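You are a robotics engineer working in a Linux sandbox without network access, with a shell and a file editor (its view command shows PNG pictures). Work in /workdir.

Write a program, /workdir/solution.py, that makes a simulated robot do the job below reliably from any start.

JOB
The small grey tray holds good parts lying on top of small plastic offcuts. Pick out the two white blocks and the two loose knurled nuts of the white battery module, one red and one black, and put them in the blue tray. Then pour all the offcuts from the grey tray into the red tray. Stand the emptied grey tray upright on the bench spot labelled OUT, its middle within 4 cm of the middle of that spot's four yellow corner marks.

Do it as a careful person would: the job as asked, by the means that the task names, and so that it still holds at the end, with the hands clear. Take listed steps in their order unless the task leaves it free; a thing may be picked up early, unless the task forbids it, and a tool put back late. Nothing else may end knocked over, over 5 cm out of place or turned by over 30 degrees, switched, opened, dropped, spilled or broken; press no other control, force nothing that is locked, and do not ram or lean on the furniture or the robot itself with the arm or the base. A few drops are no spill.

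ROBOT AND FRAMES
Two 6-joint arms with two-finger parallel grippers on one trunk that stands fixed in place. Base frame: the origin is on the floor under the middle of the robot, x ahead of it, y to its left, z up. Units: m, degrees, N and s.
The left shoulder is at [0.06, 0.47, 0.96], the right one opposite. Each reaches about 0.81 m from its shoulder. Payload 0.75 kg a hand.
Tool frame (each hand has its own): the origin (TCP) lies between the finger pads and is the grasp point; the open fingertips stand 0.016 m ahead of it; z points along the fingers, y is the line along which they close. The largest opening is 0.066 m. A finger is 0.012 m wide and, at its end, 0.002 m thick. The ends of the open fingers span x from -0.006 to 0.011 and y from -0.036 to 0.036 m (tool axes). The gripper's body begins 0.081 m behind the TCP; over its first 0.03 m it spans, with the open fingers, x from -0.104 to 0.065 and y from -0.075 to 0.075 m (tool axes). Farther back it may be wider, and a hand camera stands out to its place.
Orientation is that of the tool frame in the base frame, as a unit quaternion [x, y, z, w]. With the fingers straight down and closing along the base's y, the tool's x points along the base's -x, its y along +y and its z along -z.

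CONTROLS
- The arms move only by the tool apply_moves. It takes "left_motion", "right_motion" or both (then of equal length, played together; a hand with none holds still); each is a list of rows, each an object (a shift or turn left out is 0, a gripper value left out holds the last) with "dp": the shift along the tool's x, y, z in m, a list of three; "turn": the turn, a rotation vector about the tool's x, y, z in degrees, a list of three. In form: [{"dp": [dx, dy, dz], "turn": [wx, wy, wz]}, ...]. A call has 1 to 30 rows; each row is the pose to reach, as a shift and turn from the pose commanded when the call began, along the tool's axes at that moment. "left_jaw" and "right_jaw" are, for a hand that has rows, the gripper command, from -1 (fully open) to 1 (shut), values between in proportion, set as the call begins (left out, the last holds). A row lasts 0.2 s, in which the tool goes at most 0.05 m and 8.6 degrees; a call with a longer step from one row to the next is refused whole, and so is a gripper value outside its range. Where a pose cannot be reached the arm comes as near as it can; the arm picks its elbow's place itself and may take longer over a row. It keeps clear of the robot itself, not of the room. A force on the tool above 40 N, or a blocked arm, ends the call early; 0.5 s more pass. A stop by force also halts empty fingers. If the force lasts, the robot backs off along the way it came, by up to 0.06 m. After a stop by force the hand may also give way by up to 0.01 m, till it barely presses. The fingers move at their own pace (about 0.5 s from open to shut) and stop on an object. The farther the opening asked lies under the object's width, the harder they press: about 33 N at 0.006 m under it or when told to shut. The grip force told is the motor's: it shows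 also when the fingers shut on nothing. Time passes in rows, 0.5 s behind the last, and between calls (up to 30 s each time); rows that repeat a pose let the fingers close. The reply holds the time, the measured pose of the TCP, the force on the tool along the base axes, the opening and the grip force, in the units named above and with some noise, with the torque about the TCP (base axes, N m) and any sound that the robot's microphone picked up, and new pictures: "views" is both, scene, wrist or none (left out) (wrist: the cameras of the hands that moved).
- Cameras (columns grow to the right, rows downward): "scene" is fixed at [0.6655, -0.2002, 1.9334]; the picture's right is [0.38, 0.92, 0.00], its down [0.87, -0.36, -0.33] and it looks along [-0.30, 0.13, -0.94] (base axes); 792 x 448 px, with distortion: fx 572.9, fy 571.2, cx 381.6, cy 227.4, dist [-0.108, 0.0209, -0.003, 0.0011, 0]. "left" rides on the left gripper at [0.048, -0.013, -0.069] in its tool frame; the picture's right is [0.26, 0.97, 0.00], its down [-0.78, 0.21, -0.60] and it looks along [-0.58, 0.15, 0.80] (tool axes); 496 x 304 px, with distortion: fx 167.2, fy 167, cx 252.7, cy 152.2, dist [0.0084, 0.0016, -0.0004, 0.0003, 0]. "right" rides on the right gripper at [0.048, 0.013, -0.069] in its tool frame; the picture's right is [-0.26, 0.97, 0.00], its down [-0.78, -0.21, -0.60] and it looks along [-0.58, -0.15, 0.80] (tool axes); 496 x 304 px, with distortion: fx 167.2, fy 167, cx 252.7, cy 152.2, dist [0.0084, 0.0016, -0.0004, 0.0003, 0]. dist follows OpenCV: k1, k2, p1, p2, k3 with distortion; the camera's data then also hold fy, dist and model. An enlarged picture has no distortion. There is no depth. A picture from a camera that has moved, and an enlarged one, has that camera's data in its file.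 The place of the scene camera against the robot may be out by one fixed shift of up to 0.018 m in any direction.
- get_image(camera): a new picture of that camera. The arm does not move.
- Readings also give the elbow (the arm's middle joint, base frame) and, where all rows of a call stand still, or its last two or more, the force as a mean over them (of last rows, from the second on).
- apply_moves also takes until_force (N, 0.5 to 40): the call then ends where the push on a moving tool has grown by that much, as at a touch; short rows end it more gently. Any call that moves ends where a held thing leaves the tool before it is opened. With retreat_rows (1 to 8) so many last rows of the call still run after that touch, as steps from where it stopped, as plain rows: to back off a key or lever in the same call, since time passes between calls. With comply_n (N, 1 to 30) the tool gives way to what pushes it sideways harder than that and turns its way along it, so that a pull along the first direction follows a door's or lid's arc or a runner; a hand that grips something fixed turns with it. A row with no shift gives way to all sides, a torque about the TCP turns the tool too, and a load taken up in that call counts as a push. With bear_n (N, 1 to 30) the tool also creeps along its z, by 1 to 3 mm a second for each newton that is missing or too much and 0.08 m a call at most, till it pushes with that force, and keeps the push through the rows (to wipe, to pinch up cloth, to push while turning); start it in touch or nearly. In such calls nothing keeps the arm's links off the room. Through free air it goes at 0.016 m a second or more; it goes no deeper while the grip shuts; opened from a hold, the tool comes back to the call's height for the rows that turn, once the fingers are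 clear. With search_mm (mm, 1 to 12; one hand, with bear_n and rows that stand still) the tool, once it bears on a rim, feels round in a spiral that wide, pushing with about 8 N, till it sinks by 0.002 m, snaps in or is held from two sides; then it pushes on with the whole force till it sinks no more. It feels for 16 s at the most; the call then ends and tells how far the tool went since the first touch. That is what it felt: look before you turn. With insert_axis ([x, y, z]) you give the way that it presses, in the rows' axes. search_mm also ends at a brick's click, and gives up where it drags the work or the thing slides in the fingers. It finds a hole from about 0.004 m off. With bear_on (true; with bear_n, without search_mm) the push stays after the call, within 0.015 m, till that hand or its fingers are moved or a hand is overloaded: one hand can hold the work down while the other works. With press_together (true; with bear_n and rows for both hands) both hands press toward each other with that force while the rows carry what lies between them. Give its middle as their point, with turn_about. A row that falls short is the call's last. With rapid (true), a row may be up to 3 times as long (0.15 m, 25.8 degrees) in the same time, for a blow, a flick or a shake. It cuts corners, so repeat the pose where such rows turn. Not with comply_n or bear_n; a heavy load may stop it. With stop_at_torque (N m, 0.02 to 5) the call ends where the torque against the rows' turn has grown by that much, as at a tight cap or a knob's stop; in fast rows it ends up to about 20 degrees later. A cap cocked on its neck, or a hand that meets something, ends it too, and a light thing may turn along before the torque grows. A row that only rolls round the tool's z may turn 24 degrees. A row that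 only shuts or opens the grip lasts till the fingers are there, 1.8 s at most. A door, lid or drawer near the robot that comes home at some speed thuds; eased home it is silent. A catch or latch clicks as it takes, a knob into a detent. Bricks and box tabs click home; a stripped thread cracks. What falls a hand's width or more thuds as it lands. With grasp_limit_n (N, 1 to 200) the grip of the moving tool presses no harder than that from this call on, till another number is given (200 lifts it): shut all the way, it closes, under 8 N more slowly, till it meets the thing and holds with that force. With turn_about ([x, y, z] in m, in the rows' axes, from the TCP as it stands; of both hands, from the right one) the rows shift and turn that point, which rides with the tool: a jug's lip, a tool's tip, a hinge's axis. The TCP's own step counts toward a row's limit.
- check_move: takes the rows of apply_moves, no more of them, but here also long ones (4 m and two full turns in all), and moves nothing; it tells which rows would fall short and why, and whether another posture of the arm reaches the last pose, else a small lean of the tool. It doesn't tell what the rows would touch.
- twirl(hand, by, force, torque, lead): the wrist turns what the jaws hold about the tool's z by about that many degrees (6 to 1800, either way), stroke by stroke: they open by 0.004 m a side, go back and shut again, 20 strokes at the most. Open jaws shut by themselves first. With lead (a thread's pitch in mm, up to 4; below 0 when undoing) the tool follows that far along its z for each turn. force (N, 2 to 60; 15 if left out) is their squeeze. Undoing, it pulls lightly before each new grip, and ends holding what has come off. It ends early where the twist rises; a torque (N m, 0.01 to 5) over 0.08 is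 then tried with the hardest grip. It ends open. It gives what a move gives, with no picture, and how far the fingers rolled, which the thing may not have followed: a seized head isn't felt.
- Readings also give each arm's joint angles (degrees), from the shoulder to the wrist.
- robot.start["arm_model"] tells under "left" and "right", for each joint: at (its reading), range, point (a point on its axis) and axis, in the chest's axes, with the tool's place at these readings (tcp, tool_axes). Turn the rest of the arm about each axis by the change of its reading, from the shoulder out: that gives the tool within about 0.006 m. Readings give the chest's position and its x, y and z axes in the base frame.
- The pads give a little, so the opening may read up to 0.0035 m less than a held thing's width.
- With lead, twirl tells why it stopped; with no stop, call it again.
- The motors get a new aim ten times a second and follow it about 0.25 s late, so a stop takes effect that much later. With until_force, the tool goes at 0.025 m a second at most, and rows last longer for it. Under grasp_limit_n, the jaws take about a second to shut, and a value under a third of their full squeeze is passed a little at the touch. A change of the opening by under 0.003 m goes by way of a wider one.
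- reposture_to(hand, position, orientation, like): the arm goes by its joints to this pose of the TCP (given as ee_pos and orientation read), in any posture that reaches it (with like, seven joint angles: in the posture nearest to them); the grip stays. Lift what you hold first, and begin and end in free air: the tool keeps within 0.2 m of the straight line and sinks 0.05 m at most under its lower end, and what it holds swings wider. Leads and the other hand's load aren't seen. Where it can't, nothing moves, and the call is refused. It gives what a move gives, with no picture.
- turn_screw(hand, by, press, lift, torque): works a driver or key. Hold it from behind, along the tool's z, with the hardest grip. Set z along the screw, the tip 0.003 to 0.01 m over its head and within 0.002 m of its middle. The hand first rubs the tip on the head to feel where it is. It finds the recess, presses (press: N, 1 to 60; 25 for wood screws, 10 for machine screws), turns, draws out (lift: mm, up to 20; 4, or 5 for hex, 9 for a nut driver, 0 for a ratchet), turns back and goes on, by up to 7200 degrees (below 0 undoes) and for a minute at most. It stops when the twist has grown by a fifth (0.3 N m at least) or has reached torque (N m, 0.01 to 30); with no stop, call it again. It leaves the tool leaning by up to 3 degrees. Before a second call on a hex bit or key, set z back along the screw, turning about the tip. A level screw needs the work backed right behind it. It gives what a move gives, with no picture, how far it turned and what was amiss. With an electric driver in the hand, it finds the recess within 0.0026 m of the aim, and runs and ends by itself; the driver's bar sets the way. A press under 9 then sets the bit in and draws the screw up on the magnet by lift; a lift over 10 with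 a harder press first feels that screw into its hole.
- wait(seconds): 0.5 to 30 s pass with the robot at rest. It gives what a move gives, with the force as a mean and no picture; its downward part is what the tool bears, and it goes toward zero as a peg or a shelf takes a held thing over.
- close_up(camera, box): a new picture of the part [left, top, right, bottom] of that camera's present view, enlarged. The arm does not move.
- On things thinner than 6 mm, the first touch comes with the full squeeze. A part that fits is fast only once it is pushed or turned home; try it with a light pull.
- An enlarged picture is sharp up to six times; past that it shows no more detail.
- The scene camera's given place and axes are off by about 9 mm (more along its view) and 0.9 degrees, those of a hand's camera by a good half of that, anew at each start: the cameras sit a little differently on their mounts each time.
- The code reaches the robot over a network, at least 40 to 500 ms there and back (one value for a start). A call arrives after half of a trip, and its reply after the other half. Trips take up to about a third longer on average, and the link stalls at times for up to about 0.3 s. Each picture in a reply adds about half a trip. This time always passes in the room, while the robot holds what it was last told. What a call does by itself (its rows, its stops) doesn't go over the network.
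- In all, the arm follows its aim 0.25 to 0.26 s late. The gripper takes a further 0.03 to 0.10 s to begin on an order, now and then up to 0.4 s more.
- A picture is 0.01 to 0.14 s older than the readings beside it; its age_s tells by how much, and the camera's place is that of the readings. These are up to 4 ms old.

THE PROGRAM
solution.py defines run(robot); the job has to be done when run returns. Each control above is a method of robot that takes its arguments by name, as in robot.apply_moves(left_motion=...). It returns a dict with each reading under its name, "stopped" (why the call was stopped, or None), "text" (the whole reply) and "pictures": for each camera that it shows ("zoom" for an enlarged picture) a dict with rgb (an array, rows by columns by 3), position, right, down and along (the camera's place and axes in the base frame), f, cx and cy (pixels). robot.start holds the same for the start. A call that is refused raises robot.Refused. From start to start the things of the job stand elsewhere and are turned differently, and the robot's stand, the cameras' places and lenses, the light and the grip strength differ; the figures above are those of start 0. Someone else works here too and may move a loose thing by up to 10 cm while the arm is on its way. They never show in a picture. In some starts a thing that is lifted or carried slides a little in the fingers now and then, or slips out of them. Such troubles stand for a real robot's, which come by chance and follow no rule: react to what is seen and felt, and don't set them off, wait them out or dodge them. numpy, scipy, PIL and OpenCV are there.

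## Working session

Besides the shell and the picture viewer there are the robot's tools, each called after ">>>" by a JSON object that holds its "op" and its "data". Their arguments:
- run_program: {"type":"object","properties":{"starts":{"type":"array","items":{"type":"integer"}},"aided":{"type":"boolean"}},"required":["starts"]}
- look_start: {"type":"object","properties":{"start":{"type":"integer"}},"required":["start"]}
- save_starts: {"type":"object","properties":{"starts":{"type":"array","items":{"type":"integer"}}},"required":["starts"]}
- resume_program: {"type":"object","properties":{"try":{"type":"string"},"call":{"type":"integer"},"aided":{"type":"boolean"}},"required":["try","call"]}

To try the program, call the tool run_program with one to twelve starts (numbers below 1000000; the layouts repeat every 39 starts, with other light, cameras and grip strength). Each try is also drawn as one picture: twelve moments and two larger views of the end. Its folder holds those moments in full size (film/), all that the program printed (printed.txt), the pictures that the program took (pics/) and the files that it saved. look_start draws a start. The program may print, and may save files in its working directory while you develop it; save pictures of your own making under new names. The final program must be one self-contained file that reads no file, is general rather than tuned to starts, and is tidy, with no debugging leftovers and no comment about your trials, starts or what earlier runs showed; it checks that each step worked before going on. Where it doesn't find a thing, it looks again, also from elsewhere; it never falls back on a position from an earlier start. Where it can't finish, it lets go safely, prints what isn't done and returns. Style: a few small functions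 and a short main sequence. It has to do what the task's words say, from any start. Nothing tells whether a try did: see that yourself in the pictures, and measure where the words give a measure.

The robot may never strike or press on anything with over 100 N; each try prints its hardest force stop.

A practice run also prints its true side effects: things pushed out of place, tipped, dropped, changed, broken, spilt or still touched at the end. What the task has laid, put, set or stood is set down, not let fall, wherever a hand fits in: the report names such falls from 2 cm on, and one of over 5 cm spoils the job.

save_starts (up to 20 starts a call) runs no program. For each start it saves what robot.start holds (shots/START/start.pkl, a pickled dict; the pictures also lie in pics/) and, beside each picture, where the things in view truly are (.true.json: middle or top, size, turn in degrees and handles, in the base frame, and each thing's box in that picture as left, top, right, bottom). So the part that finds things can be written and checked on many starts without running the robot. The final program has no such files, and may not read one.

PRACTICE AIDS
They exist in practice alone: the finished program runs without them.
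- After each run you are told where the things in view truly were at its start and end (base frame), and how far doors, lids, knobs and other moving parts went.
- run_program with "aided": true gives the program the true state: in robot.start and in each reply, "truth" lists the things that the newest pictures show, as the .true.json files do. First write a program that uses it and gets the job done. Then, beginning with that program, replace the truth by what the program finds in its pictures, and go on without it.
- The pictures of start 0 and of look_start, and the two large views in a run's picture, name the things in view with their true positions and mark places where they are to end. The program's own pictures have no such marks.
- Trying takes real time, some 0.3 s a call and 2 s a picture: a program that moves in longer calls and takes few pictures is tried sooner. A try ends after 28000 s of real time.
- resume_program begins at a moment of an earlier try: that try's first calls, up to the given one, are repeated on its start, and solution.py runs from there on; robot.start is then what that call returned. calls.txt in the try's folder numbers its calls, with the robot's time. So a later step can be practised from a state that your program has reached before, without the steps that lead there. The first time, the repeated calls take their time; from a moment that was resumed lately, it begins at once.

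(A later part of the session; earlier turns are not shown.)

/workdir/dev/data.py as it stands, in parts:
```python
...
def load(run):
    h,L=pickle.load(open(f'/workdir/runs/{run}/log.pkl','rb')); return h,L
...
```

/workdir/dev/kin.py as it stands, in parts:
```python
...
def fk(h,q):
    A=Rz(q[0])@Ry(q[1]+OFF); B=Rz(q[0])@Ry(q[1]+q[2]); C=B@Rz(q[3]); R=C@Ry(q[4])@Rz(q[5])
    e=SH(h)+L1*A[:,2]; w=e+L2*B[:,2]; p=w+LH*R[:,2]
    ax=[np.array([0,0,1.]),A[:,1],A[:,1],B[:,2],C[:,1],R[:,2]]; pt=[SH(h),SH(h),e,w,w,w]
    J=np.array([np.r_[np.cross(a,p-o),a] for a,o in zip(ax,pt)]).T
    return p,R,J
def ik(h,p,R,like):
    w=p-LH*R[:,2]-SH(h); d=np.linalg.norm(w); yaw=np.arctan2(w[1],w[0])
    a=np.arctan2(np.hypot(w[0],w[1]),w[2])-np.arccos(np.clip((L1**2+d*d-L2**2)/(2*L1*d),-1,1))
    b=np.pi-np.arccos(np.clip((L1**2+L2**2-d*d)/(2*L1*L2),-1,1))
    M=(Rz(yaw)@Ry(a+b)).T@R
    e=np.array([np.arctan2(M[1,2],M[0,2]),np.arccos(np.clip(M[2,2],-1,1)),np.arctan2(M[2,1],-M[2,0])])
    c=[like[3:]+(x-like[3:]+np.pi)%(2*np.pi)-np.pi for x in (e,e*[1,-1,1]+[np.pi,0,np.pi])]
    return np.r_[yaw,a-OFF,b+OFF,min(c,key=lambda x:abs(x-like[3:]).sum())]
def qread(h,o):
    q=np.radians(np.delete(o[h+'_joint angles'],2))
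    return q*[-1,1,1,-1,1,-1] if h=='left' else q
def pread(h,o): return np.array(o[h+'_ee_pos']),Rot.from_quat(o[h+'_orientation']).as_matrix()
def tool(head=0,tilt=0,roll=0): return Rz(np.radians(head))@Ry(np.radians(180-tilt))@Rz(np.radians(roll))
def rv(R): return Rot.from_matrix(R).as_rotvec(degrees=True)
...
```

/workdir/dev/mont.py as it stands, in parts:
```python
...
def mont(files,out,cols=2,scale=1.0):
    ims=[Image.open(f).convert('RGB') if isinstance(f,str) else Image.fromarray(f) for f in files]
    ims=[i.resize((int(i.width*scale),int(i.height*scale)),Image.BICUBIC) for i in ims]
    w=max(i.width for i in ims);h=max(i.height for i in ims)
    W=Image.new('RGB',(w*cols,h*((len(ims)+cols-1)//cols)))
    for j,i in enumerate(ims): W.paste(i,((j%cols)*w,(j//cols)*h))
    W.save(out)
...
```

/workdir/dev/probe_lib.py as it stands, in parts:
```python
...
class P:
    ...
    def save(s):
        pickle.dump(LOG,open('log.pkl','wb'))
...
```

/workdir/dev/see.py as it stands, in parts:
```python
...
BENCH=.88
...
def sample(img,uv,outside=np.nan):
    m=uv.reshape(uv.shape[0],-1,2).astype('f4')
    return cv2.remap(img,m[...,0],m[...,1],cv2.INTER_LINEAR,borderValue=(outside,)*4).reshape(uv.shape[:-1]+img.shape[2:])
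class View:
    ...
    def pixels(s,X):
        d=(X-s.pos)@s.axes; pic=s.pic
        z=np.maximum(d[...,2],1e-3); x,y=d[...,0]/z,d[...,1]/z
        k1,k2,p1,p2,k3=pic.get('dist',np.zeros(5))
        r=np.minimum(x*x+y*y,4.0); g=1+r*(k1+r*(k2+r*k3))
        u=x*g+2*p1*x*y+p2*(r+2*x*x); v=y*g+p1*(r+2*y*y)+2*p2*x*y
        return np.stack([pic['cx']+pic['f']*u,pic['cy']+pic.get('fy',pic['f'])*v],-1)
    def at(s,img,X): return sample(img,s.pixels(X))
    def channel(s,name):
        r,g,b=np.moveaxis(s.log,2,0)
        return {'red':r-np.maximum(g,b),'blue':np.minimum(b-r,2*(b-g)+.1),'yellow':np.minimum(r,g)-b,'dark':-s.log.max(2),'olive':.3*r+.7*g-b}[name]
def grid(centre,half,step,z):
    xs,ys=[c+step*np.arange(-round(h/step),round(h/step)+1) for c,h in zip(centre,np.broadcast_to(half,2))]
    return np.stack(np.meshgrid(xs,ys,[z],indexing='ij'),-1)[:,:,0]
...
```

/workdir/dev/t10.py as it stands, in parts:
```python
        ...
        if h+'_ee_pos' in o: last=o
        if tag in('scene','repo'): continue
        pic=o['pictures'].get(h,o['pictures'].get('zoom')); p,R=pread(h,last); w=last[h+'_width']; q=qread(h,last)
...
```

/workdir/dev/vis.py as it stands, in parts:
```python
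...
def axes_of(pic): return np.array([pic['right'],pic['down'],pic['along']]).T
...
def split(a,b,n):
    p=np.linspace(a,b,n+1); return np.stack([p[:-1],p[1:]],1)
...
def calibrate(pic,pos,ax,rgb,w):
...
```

```bash
cd /workdir && sed -i "s/if tag in('scene','repo'): continue/if tag in('scene','repo','m'): continue/" dev/t10.py && python3 dev/t10.py | grep -E "005|^ (bz|d  |g  |k  |l  |j  |n  |c  )" && cat > dev/t11.py <<'E'
import sys; sys.path.insert(0,'/workdir/dev')
from kin import *
np.set_printoptions(precision=1,suppress=True,linewidth=200)
OUT=pickle.load(open('dev/t10.pkl','rb'))
for run,L in OUT.items():
    L=[a for a in L if a[0] not in('start','hz','ez','cz','h')]
    Ms=[];Ws=[]
    for tag,q,x,A,h in L:
        p,R,J=fk(h,q); z=np.zeros((3,3))
        Ms.append(np.c_[J,np.block([[R,z],[z,R]]),np.eye(6)[:,:3]]); Ws.append(np.linalg.inv(np.linalg.inv(A+np.eye(6))+np.diag(np.r_[[.0005]*3,[.004]*3]**2)))
    s=np.r_[[.025]*6,[.0007]*3,[.005]*3,[.0005]*3]
    u=np.linalg.solve(sum(M.T@W@M for M,W in zip(Ms,Ws))+np.diag(1/s**2),sum(M.T@W@a[2] for M,W,a in zip(Ms,Ws,L)))
    print(run,'dq',np.degrees(u[:6]),'cam',u[6:9]*1e3,np.degrees(u[9:12]))
    print('  '+' | '.join(a[0]+' '+' '.join('%.1f'%e for e in np.r_[(a[2]-M@u)[:3]*1e3,np.degrees((a[2]-M@u)[3:])]) for M,a in zip(Ms,L) if a[0] in('bz','c','d','g','j','k','l','n')))
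E
python3 dev/t11.py
```

```text
005_start1
 bz  dp [0.4 5.7 1.3] dr [0.4 1.7 1.3] dq [ 0.8  0.4 -1.  -1.   2.  -0.5] [65  0  1] 67 sd 0.2 0.17
 c   dp [0.6 5.3 1.2] dr [0.3 2.1 1.3] dq [ 0.9  0.7 -1.4 -1.3  2.4 -0.4] [40  0 11] 54 sd 0.2 0.26
 d   dp [1.  4.6 1.7] dr [1.  2.4 1.6] dq [ 0.8  1.5 -2.8 -0.9  3.8 -0.7] [57 80  0] 160 sd 0.2 0.10
 g   dp [0.5 4.1 1.4] dr [1.1 2.  1.4] dq [ 0.6  2.2 -4.4 -0.8  4.3 -0.9] [46  0 70] 160 sd 0.3 0.21
 j   dp [2.7 8.7 0.5] dr [-0.6 -0.1  2.4] dq [ 0.5 -0.6  1.   0.2  0.7 -2.1] [54  0 20] 94 sd 0.3 0.21
 k   dp [3.8 8.5 2. ] dr [-0.6  0.6  1.9] dq [ 0.9 -0.7  0.5 -0.8  0.5 -0.6] [45  0 11] 64 sd 0.4 0.27
 l   dp [ 2.   5.6 -3.2] dr [0.5 2.8 1.4] dq [ 0.9  0.5 -1.  -1.6  2.4 -0.6] [ 0 44  0] 44 sd 0.9 0.27
 n   dp [0.2 6.7 1.2] dr [0.1 1.7 1.2] dq [ 1.  -0.  -0.2 -1.1  1.5 -0.3] [68  0 15] 88 sd 0.5 0.25
005_start15
 bz  dp [ 1.4  0.2 -1.3] dr [ 2.9 -1.6  0.3] dq [-1.1  0.8 -1.2  3.2  0.8 -1.3] [59  0  3] 62 sd 0.2 0.16
 c   dp [ 1.8  0.2 -1.3] dr [ 2.9 -1.3  0.3] dq [-1.   1.1 -1.7  3.1  1.3 -1.3] [28  0  5] 34 sd 0.3 0.35
 d   dp [ 2.3 -0.8 -0.4] dr [ 4.4 -1.1  0.2] dq [-1.6  2.  -3.3  4.1  2.9 -1.8] [76 59  0] 139 sd 0.2 0.18
 g   dp [ 0.3 -2.2 -0.6] dr [ 3.3 -2.1  1.1] dq [-1.6  1.6 -2.8  3.9  1.8 -1.9] [61  0 51] 159 sd 0.2 0.13
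 j   dp [  2.  -10.7   5.8] dr [ 1.7 -3.1  0.2] dq [-1.7  2.  -2.8  3.7  2.6 -1.8] [37  0  2] 55 sd 0.8 0.44
 k   dp [  2.4 -11.2   2.7] dr [ 2.3 -4.4  0.9] dq [-2.2  2.6 -2.6  6.   3.2 -4.4] [24  0  0] 28 sd 1.4 0.81
 l   dp [-1.2 -3.3 -5.6] dr [ 3.2 -1.  -0.3] dq [-1.2  1.5 -2.4  4.3  2.2 -2.3] [ 0 25  0] 27 sd 1.9 0.72
 n   dp [ 1.6  1.3 -1.1] dr [ 2.5 -1.6  0.7] dq [-0.9  0.4 -0.5  3.   0.4 -1.3] [53  0 11] 64 sd 0.5 0.35
005_start18
 bz  dp [2.6 4.6 0.4] dr [ 1.2  1.2 -1.9] dq [ 0.6  1.  -1.6 -0.1  2.4  2.5] [68  1  0] 75 sd 0.4 0.25
 c   dp [ 1.3  4.4 -0.1] dr [ 1.4  0.8 -1.7] dq [ 0.3  0.7 -1.1  0.4  2.   1.9] [40  1  5] 57 sd 0.2 0.30
 d   dp [1.6 4.7 0.8] dr [ 1.5  0.3 -1.7] dq [ 0.2  0.4 -0.8  0.8  1.7  1.7] [68 56  0] 136 sd 0.2 0.16
 g   dp [1.6 0.7 1.4] dr [ 1.6  0.8 -1.8] dq [ 0.1  1.8 -3.3  0.3  3.2  1.8] [47  0 80] 160 sd 0.3 0.11
 j   dp [3.1 1.5 7.1] dr [ 1.9  0.6 -0.4] dq [ 0.5  0.1 -1.9 -1.1  1.9  3.6] [55  6  1] 85 sd 0.6 0.32
 k   dp [4.  0.3 3.9] dr [ 2.2 -0.4  0.5] dq [ 0.1  1.1 -2.3 -0.2  2.7  2.2] [50  0  0] 72 sd 0.5 0.28Traceback (most recent call last):
  File "/workdir/dev/t10.py", line 28, in <module>
    Q,qq,nn,wt=map(np.concatenate,(Q,qq,nn,wt)); cc=max(.5,reach/4)
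    ^^^^^^^^^^
ValueError: need at least one array to concatenate
Traceback (most recent call last):
  File "/workdir/dev/t11.py", line 4, in <module>
    OUT=pickle.load(open('dev/t10.pkl','rb'))
                    ~~~~^^^^^^^^^^^^^^^^^^^^
FileNotFoundError: [Errno 2] No such file or directory: 'dev/t10.pkl'
```

```bash
cd /workdir && sed -i "s/if tag in('scene','repo','m'): continue/if tag in('scene','repo','m','l'): continue/" dev/t10.py && python3 dev/t10.py | tail -18 | grep -E "005|^ (bz|d  |g  |k  |l  |j  |n  |c  )" && python3 dev/t11.py
```

```text
005_start3
 bz  dp [-0.7  0.6  0.3] dr [ 2.1  0.3 -1.8] dq [-0.6 -1.3  2.3  1.8 -2.2  1.3] [50  0  0] 67 sd 0.4 0.30
 c   dp [-1.   1.5  0.4] dr [ 1.7 -0.4 -1.9] dq [-0.2 -1.3  2.2  1.  -2.3  1.7] [49 14  0] 72 sd 0.2 0.29
 d   dp [-1.1  2.   1.7] dr [ 1.7 -0.  -1.9] dq [-0.2 -1.5  2.3  1.2 -2.1  2. ] [66 77  0] 160 sd 0.3 0.22
 g   dp [-0.4  0.2  0.8] dr [ 1.3  0.4 -2. ] dq [-0.5 -0.5  0.7  1.3 -0.7  1.5] [52  0 49] 151 sd 0.3 0.26
 j   dp [-5.  -1.3 -2.3] dr [ 2.8  0.3 -0.5] dq [ 0.1 -1.3  2.   0.1 -2.   2.7] [38 30  0] 89 sd 0.3 0.15
 k   dp [-5.1 -1.2 -2.5] dr [ 2.7  0.3 -0.4] dq [ 0.  -1.2  2.1 -0.3 -2.2  3. ] [33 21  0] 65 sd 0.2 0.17
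 n   dp [-0.3  1.1  0.9] dr [ 1.7  0.5 -2. ] dq [-0.5 -0.7  1.   1.6 -1.2  1.6] [48 18  0] 84 sd 0.3 0.19
005_start1 dq [ 0.6  0.6 -1.  -0.6  2.2 -0.9] cam [ 0.   0.9 -1. ] [ 0.6  0.1 -0. ]
  bz 0.2 -0.2 -0.3 0.1 0.0 -0.2 | c 0.5 -0.7 -0.1 -0.0 0.3 -0.1 | d 0.0 0.1 0.1 0.1 0.2 0.2 | g 1.3 -1.5 0.4 0.3 1.0 0.1 | j -1.4 1.5 0.1 -0.6 -0.7 -0.1 | k -0.7 0.8 1.8 -0.6 0.1 -0.6 | n 0.1 0.8 -0.2 -0.2 -0.0 -0.2
005_start15 dq [-1.4  0.9 -1.1  3.8  0.9 -1.6] cam [ 0.1  0.5 -1.1] [ 0.3  0.2 -0.1]
  bz 0.1 0.2 -0.2 -0.3 -0.0 -0.2 | c 0.7 0.3 -0.0 -0.2 0.2 -0.0 | d -0.2 -0.7 0.4 0.5 0.2 -0.0 | g 0.3 -1.4 0.9 0.2 0.2 0.1 | j 1.4 -2.3 -1.4 0.8 -0.2 1.2 | k 2.1 -2.2 -3.9 1.3 -1.6 2.1 | n 0.3 1.3 0.0 -0.6 -0.0 0.0
005_start18 dq [ 0.1  0.9 -1.5  0.8  2.   1.7] cam [ 0.7  0.3 -0.4] [0.1 0.3 0.1]
  bz 1.3 0.6 -0.4 -0.3 0.7 -0.2 | c 0.1 0.5 -0.7 -0.1 0.2 0.1 | d -0.8 0.6 -0.4 -0.4 -0.2 0.1 | g 0.2 -2.6 1.0 0.3 0.7 -0.1 | j -0.2 -0.2 4.2 -0.3 1.2 -0.3 | k 0.2 -1.5 1.2 -0.0 0.3 0.6 | n 1.4 0.8 -0.8 -0.2 0.8 -0.0
005_start3 dq [-0.2 -0.6  0.9  0.9 -1.3  1.7] cam [ 0.3 -0.4 -0.6] [-0.4  0.1  0.1]
  bz 0.2 -0.6 -0.5 0.5 0.3 0.1 | c -0.0 0.4 -0.6 -0.1 -0.4 0.1 | d -0.3 -0.2 0.5 0.3 0.4 -0.2 | g 0.1 -0.9 0.2 0.1 0.2 -0.1 | j -1.0 -0.1 0.5 0.2 -0.6 0.1 | k -0.7 0.1 0.1 0.1 -0.7 0.2 | n 0.8 -0.1 0.1 0.0 0.5 -0.1
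```

```bash
cd /workdir && cat > dev/t12.py <<'E'
import sys; sys.path.insert(0,'/workdir/dev')
from kin import *; from data import *; import vis; from see import *; from mont import mont
TR=pickle.load(open('dev/layouts.pkl','rb')); OUT=pickle.load(open('dev/t10.pkl','rb')); ims=[]
for run in RUNS:
    h,L=load(run); s=L[0][2]; p,R=pread(h,s); c=s['pictures'][h]; T=TR[int(run.split('start')[1])%39]
    mx=np.max([o['pictures'][h]['rgb'] for t,_,o in L if t in('a','start')],0)
    mp,ma,qual=vis.calibrate(c,R.T@(c['position']-p),R.T@vis.axes_of(c),mx,s[h+'_width'])
    X={a[0]:a[2] for a in OUT[run]}
    for tag,cmd,o in L:
        if h+'_ee_pos' in o: last=o
        if tag not in('bz','cz','ez','hz'): continue
        pic=o['pictures']['zoom']; p,R=pread(h,last); x=X[tag[0]]; Rr=rot(x[3:])@R; v=View(pic,p+x[:3]+Rr@mp,Rr@ma)
        G=grid(T['scrap tray'][:2],(.045,.07),.0005,.901)
        im=sample(pic['rgb'],v.pixels(G),0); ims.append((255*(im/255)**.7).astype('u1'))
        if tag in('bz','cz'):
            o_=cv2.GaussianBlur(np.nan_to_num(v.at(v.channel('olive'),G)),(0,0),1.5); o_=np.clip((o_-np.median(o_[40:140,60:220]))*1200+128,0,255).astype('u1'); ims.append(np.dstack([o_]*3))
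mont(ims,'dev/a.png',6,1)
E
python3 dev/t12.py
```

```text
(no output)
```

View /workdir/dev/a.png

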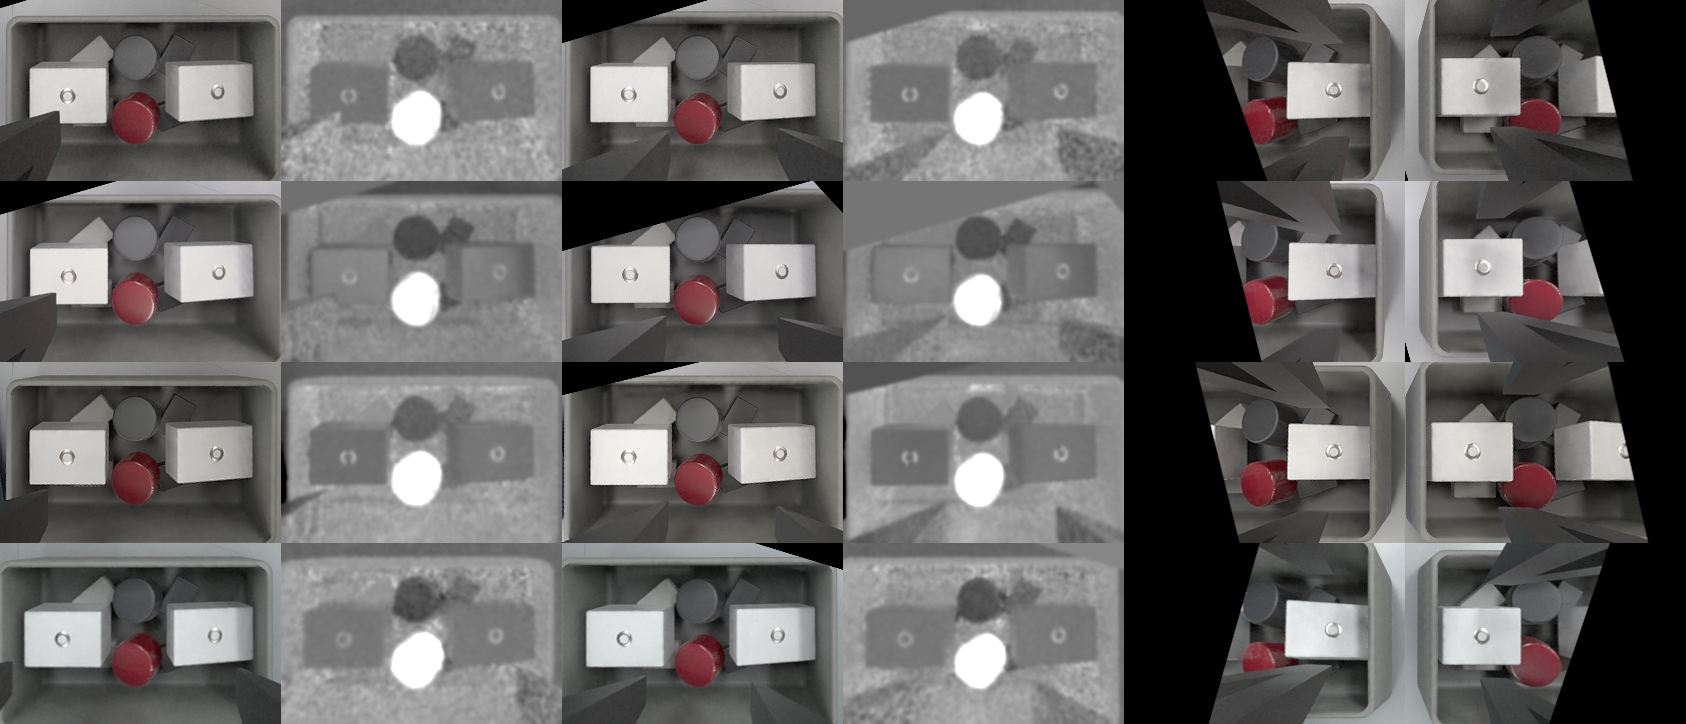

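```bash
cd /workdir && cat dev/kin.py > solution.py && cat >> solution.py <<'E'
def run(robot):
    np.set_printoptions(precision=2,suppress=True,linewidth=200)
    h='left'; S=np.array([.42,.1,0]); st={}
    def show(tag,o):
        q=qread(h,o); p,R=pread(h,o); qc=ik(h,*st['cmd'],q); qq=ik(h,p,R,q)
        print('%-6s'%tag,'%.1f'%o['clock'],np.degrees(qq-qc),np.round((p-st['cmd'][0])*1000,1),np.round(o[h+'_ft_force']).astype(int))
    def go(tag,p,R,n=1,hold=0,**k):
        p0,R0=st['cmd']; dp=R0.T@(p-p0); w=rv(R0.T@R)
        rows=[{'dp':list(dp*i/n),'turn':list(w*i/n)} for i in range(1,n+1)]
        st['cmd']=(np.array(p),R)
        show(tag,robot.apply_moves(**{h+'_motion':rows+rows[-1:]*hold},**k))
    R=tool(0); st['cmd']=(S+[0,0,1.05],R)
    show('repo',robot.reposture_to(hand=h,position=list(S+[0,0,1.05]),orientation=list(Rot.from_matrix(R).as_quat())))
    show('wait',robot.wait(seconds=1))
    for rep in range(2):
        go('1.0',S+[0,0,1.0],R,2); show('wait',robot.wait(seconds=1))
        for z in(.99,.98,.97,.96,.95): go(str(z),S+[0,0,z],R,1)
        show('wait',robot.wait(seconds=.5)); go('still',S+[0,0,z],R,2)
        for z in(.955,.96,.97,.98): go(str(z),S+[0,0,z],R,1)
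        go('1.05',S+[0,0,1.05],R,3)
E
```

```text
(no output)
```

>>> {"op": "run_program", "data": {"starts": [1], "aided": true}}

```text
start 1: the program ran to its end; ended at 30 s after 30 calls; force stops 0; side effects: none; picture: runs/008_start1/film.png
truly, at the start (base frame, m): spacer block middle [0.42, 0.066, 0.9], turned 90.0 degrees; busbar tray top [0.439, -0.156, 0.884], turned 168.0 degrees; spacer block middle [0.42, 0.135, 0.898], turned 89.0 degrees; knurled terminal nut middle [0.436, 0.098, 0.894], turned 89.0 degrees; knurled terminal nut middle [0.404, 0.099, 0.894], turned 92.0 degrees; scrap tray middle [0.42, 0.1, 0.9], turned 90.0 degrees; reject tray middle [0.423, 0.409, 0.9], turned 91.0 degrees; plastic offcut middle [0.435, 0.075, 0.887], turned 90.0 degrees; plastic offcut middle [0.435, 0.12, 0.887], turned 110.0 degrees; plastic offcut middle [0.405, 0.075, 0.887], turned 130.0 degrees; plastic offcut middle [0.405, 0.12, 0.887], turned 150.0 degrees; outfeed spot top [0.64, 0.13, 0.88], turned 90.0 degrees; sponge middle [0.6, -0.375, 0.896]; knurled terminal nut middle [0.604, 0.4, 0.946], turned -87.0 degrees; busbar tray middle [0.439, -0.156, 0.89], turned 168.0 degrees
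truly, at the end (base frame, m): spacer block middle [0.42, 0.066, 0.9], turned 90.0 degrees; busbar tray top [0.439, -0.156, 0.884], turned 168.0 degrees; spacer block middle [0.42, 0.135, 0.898], turned 89.0 degrees; knurled terminal nut middle [0.436, 0.098, 0.894], turned 89.0 degrees; knurled terminal nut middle [0.404, 0.099, 0.894], turned 92.0 degrees; scrap tray middle [0.42, 0.1, 0.9], turned 90.0 degrees; reject tray middle [0.423, 0.409, 0.9], turned 91.0 degrees; plastic offcut middle [0.435, 0.075, 0.887], turned 90.0 degrees; plastic offcut middle [0.405, 0.12, 0.887], turned 150.0 degrees; outfeed spot top [0.64, 0.13, 0.88], turned 90.0 degrees; busbar tray middle [0.439, -0.156, 0.89], turned 168.0 degrees; battery module middle [0.658, -0.126, 0.913], turned 83.0 degrees; knurled terminal nut middle [0.604, 0.4, 0.946], turned -87.0 degrees; sponge middle [0.6, -0.375, 0.896]; test button middle [0.776, 0.307, 0.93], slid to -0.0 (shut 0.0, open 0.003); battery module middle [0.6, 0.47, 0.913], turned -87.0 degrees
truly, parts that move: test button slides from 0 (shut) to 3 (open) mm: -0 at the start, -0 to -0 on the way, -0 at the end
repo   1.4 [-0.08 -0.21  1.5  -0.1  -0.4   0.01] [-2.1  0.7 -5.6] [-18  16 -10]
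wait   3.1 [-0.1   0.51  0.24 -0.1  -0.02 -0.01] [-0.6 -1.1 -5.8] [-17  18 -11]
1.0    4.1 [-0.04  2.79  0.08 -0.12  0.12 -0.04] [ -0.1  -1.  -25.6] [ 19 -21   3]
wait   5.7 [-0.02  2.55  0.49 -0.12 -0.2  -0.03] [ -0.2  -0.7 -25.5] [ 11 -11   0]
0.99   6.6 [-0.02  2.7   0.08 -0.12  0.06 -0.03] [ -0.2  -0.7 -24.7] [ 18 -20   4]
0.98   7.4 [-0.    2.62  0.29 -0.12 -0.07  0.  ] [ -0.6   0.  -25.1] [ 20 -20   2]
0.97   8.2 [ 0.    2.48  0.55 -0.12 -0.2   0.01] [ -1.3   0.8 -25.2] [ 19 -21   2]
0.96   9.1 [ 0.02  2.35  0.43 -0.11 -0.11  0.14] [ -1.4   1.1 -23.4] [ 17 -18   2]
0.95   9.9 [ 0.03  2.25  0.32 -0.11 -0.06  0.16] [ -1.4   1.3 -21.9] [ 15 -16   2]
wait   11.0 [ 0.04  2.24  0.37 -0.11 -0.09  0.17] [ -1.4   1.4 -22. ] [ 14 -15   1]
still  12.1 [ 0.05  2.22  0.38 -0.11 -0.09  0.17] [ -1.4   1.5 -21.9] [ 14 -14   1]
0.955  12.9 [ 0.02  2.23  1.24 -0.12 -0.63  0.14] [ -2.6   2.3 -26.4] [ 0  0 -8]
0.96   13.7 [ 0.01  2.29  0.95 -0.03 -0.49  0.13] [ -1.8   1.8 -25.5] [-2  1 -7]
0.97   14.6 [ 0.03  2.4   1.27 -0.12 -0.51  0.16] [ -2.3   2.2 -28.1] [ 1  0 -7]
0.98   15.4 [ 0.02  2.29  1.22 -0.12 -0.67  0.14] [ -1.4   1.1 -26.9] [ 0  0 -7]
1.05   16.6 [-0.06 -0.16  1.73 -0.01 -0.92  0.28] [-0.8  0.  -7.2] [-17  18  -9]
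1.0    17.7 [ 0.02  2.75  0.2  -0.12  0.05  0.13] [  0.2  -0.5 -25.8] [ 22 -20   3]
wait   19.3 [ 0.02  2.5   0.66 -0.12 -0.33  0.13] [  0.   -0.3 -26. ] [ 19 -19   4]
0.99   20.1 [ 0.11  2.54  0.72 -0.19 -0.34  0.23] [ -0.1   0.6 -26.6] [ 19 -20   3]
0.98   21.0 [ 0.04  2.6   0.27 -0.12 -0.03  0.15] [ -0.4   0.3 -24.8] [ 18 -18   3]
0.97   21.9 [-0.    2.56  0.25 -0.04 -0.05  0.11] [ -0.7   0.5 -24.3] [ 17 -18   1]
0.96   22.7 [ 0.07  2.45  0.22 -0.11  0.    0.19] [ -0.8   1.1 -23.2] [ 16 -17   2]
0.95   23.6 [ 0.07  2.33 -0.09 -0.11  0.11  0.2 ] [ -0.4   0.8 -20.5] [ 14 -15   2]
wait   24.7 [ 0.08  2.31 -0.04 -0.11  0.08  0.21] [ -0.4   0.9 -20.6] [ 15 -14   2]
still  25.8 [ 0.07  2.29 -0.01 -0.11  0.06  0.2 ] [ -0.5   0.9 -20.6] [ 13 -14   2]
0.955  26.6 [ 0.05  2.34  0.87 -0.11 -0.53  0.17] [ -1.6   1.7 -25.5] [ 6 -6 -4]
0.96   27.4 [ 0.01  2.32  0.91 -0.03 -0.48  0.13] [ -1.7   1.7 -25.6] [-1  2 -7]
0.97   28.3 [ 0.05  2.37  1.06 -0.11 -0.59  0.17] [ -1.4   1.5 -26.8] [ 0  0 -8]
0.98   29.2 [ 0.06  2.35  1.19 -0.12 -0.55  0.17] [ -1.4   1.6 -27.3] [ 0  0 -7]
1.05   30.4 [-0.01 -0.28  1.87 -0.09 -1.03  0.31] [-0.7  0.2 -6.9] [-18  17 -10]
```

```bash
cd /workdir && cat > dev/t13.py <<'E'
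import sys,json,pickle,time; sys.path.insert(0,'/workdir/dev')
from see import *; from mont import mont
TR=pickle.load(open('dev/layouts.pkl','rb')); acc=[]; ims=[]
K=np.zeros((161,261),'f4')
for sx in(1,-1):
    for sy in(1,-1): cv2.polylines(K,[np.array([[130+sy*110,80+sx*35],[130+sy*110,80+sx*60],[130+sy*85,80+sx*60]])],False,1,5)
for i in range(78):
    s=pickle.load(open(f'shots/{i}/start.pkl','rb')); v=View(s['pictures']['scene']); c=TR[i%39]['outfeed spot'][:2]
    G=grid(c,(.14,.2),.001,BENCH); y=np.nan_to_num(v.at(v.channel('yellow'),G)); y=np.clip(cv2.morphologyEx(y,cv2.MORPH_TOPHAT,np.ones((17,17))),0,.3)
    sc=cv2.filter2D(y,-1,K)[90:191,150:251]; a,b=np.unravel_index(sc.argmax(),sc.shape); c=G[a+90,b+150,:2]
    acc.append(sample(s['pictures']['scene']['rgb'],v.pixels(grid(c,(.13,.2),.0005,BENCH)),128))
    if i in(3,12,21,38,39,41,50,66):
        G=grid(c,(.3,.55),.004,BENCH); L=v.at(v.log,G); L=cv2.GaussianBlur(L,(0,0),.7)
        g=np.hypot(cv2.Sobel(L,-1,1,0),cv2.Sobel(L,-1,0,1)).max(2)/8
        im=sample(s['pictures']['scene']['rgb'],v.pixels(G),0); im[g>.03]=(255,255,0); im[g>.05]=(255,0,255); ims.append(im)
A=np.array(acc); m=np.median(A,0).astype('u1'); mx=(A.min(3)>0)&((A.min(3)-np.median(A.min(3),(1,2))[:,None,None])>55)
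m2=m.copy(); m2[mx.any(0)]=(0,255,0); 
for k in range(0,801,100): m[:8,k:k+1]=0
for k in range(60,521,100): m[k:k+1,:8]=0
mont(ims,'dev/b.png',4,1.45); mont([m,m2],'dev/c.png',2,1)
from PIL import Image
a,b=Image.open('dev/c.png'),Image.open('dev/b.png'); W=Image.new('RGB',(1602,a.height+b.height)); W.paste(a,(0,0)); W.paste(b,(0,a.height)); W.save('dev/a.png')
y=np.minimum(m[...,0],m[...,1]).astype(int)-m[...,2]; q=y[260:,400:]>y.max()/2; r,c_=np.nonzero(q); print('mark x',r.min()/2,r.max()/2,'y',c_.min()/2,c_.max()/2, q[:,c_.min()+8].sum()/2)
d=m[60:160,300:500].mean(2); q=d<(d.min()+np.median(d))/2; r,c_=np.nonzero(q); print('text x',(r.min()-200)/2,(r.max()-200)/2,'y',(c_.min()-100)/2,(c_.max()-100)/2)
E
python3 dev/t13.py
```

```text
mark x 35.5 60.0 y 90.0 114.5 5.5
text x -76.5 -63.0 y -18.5 19.0
```

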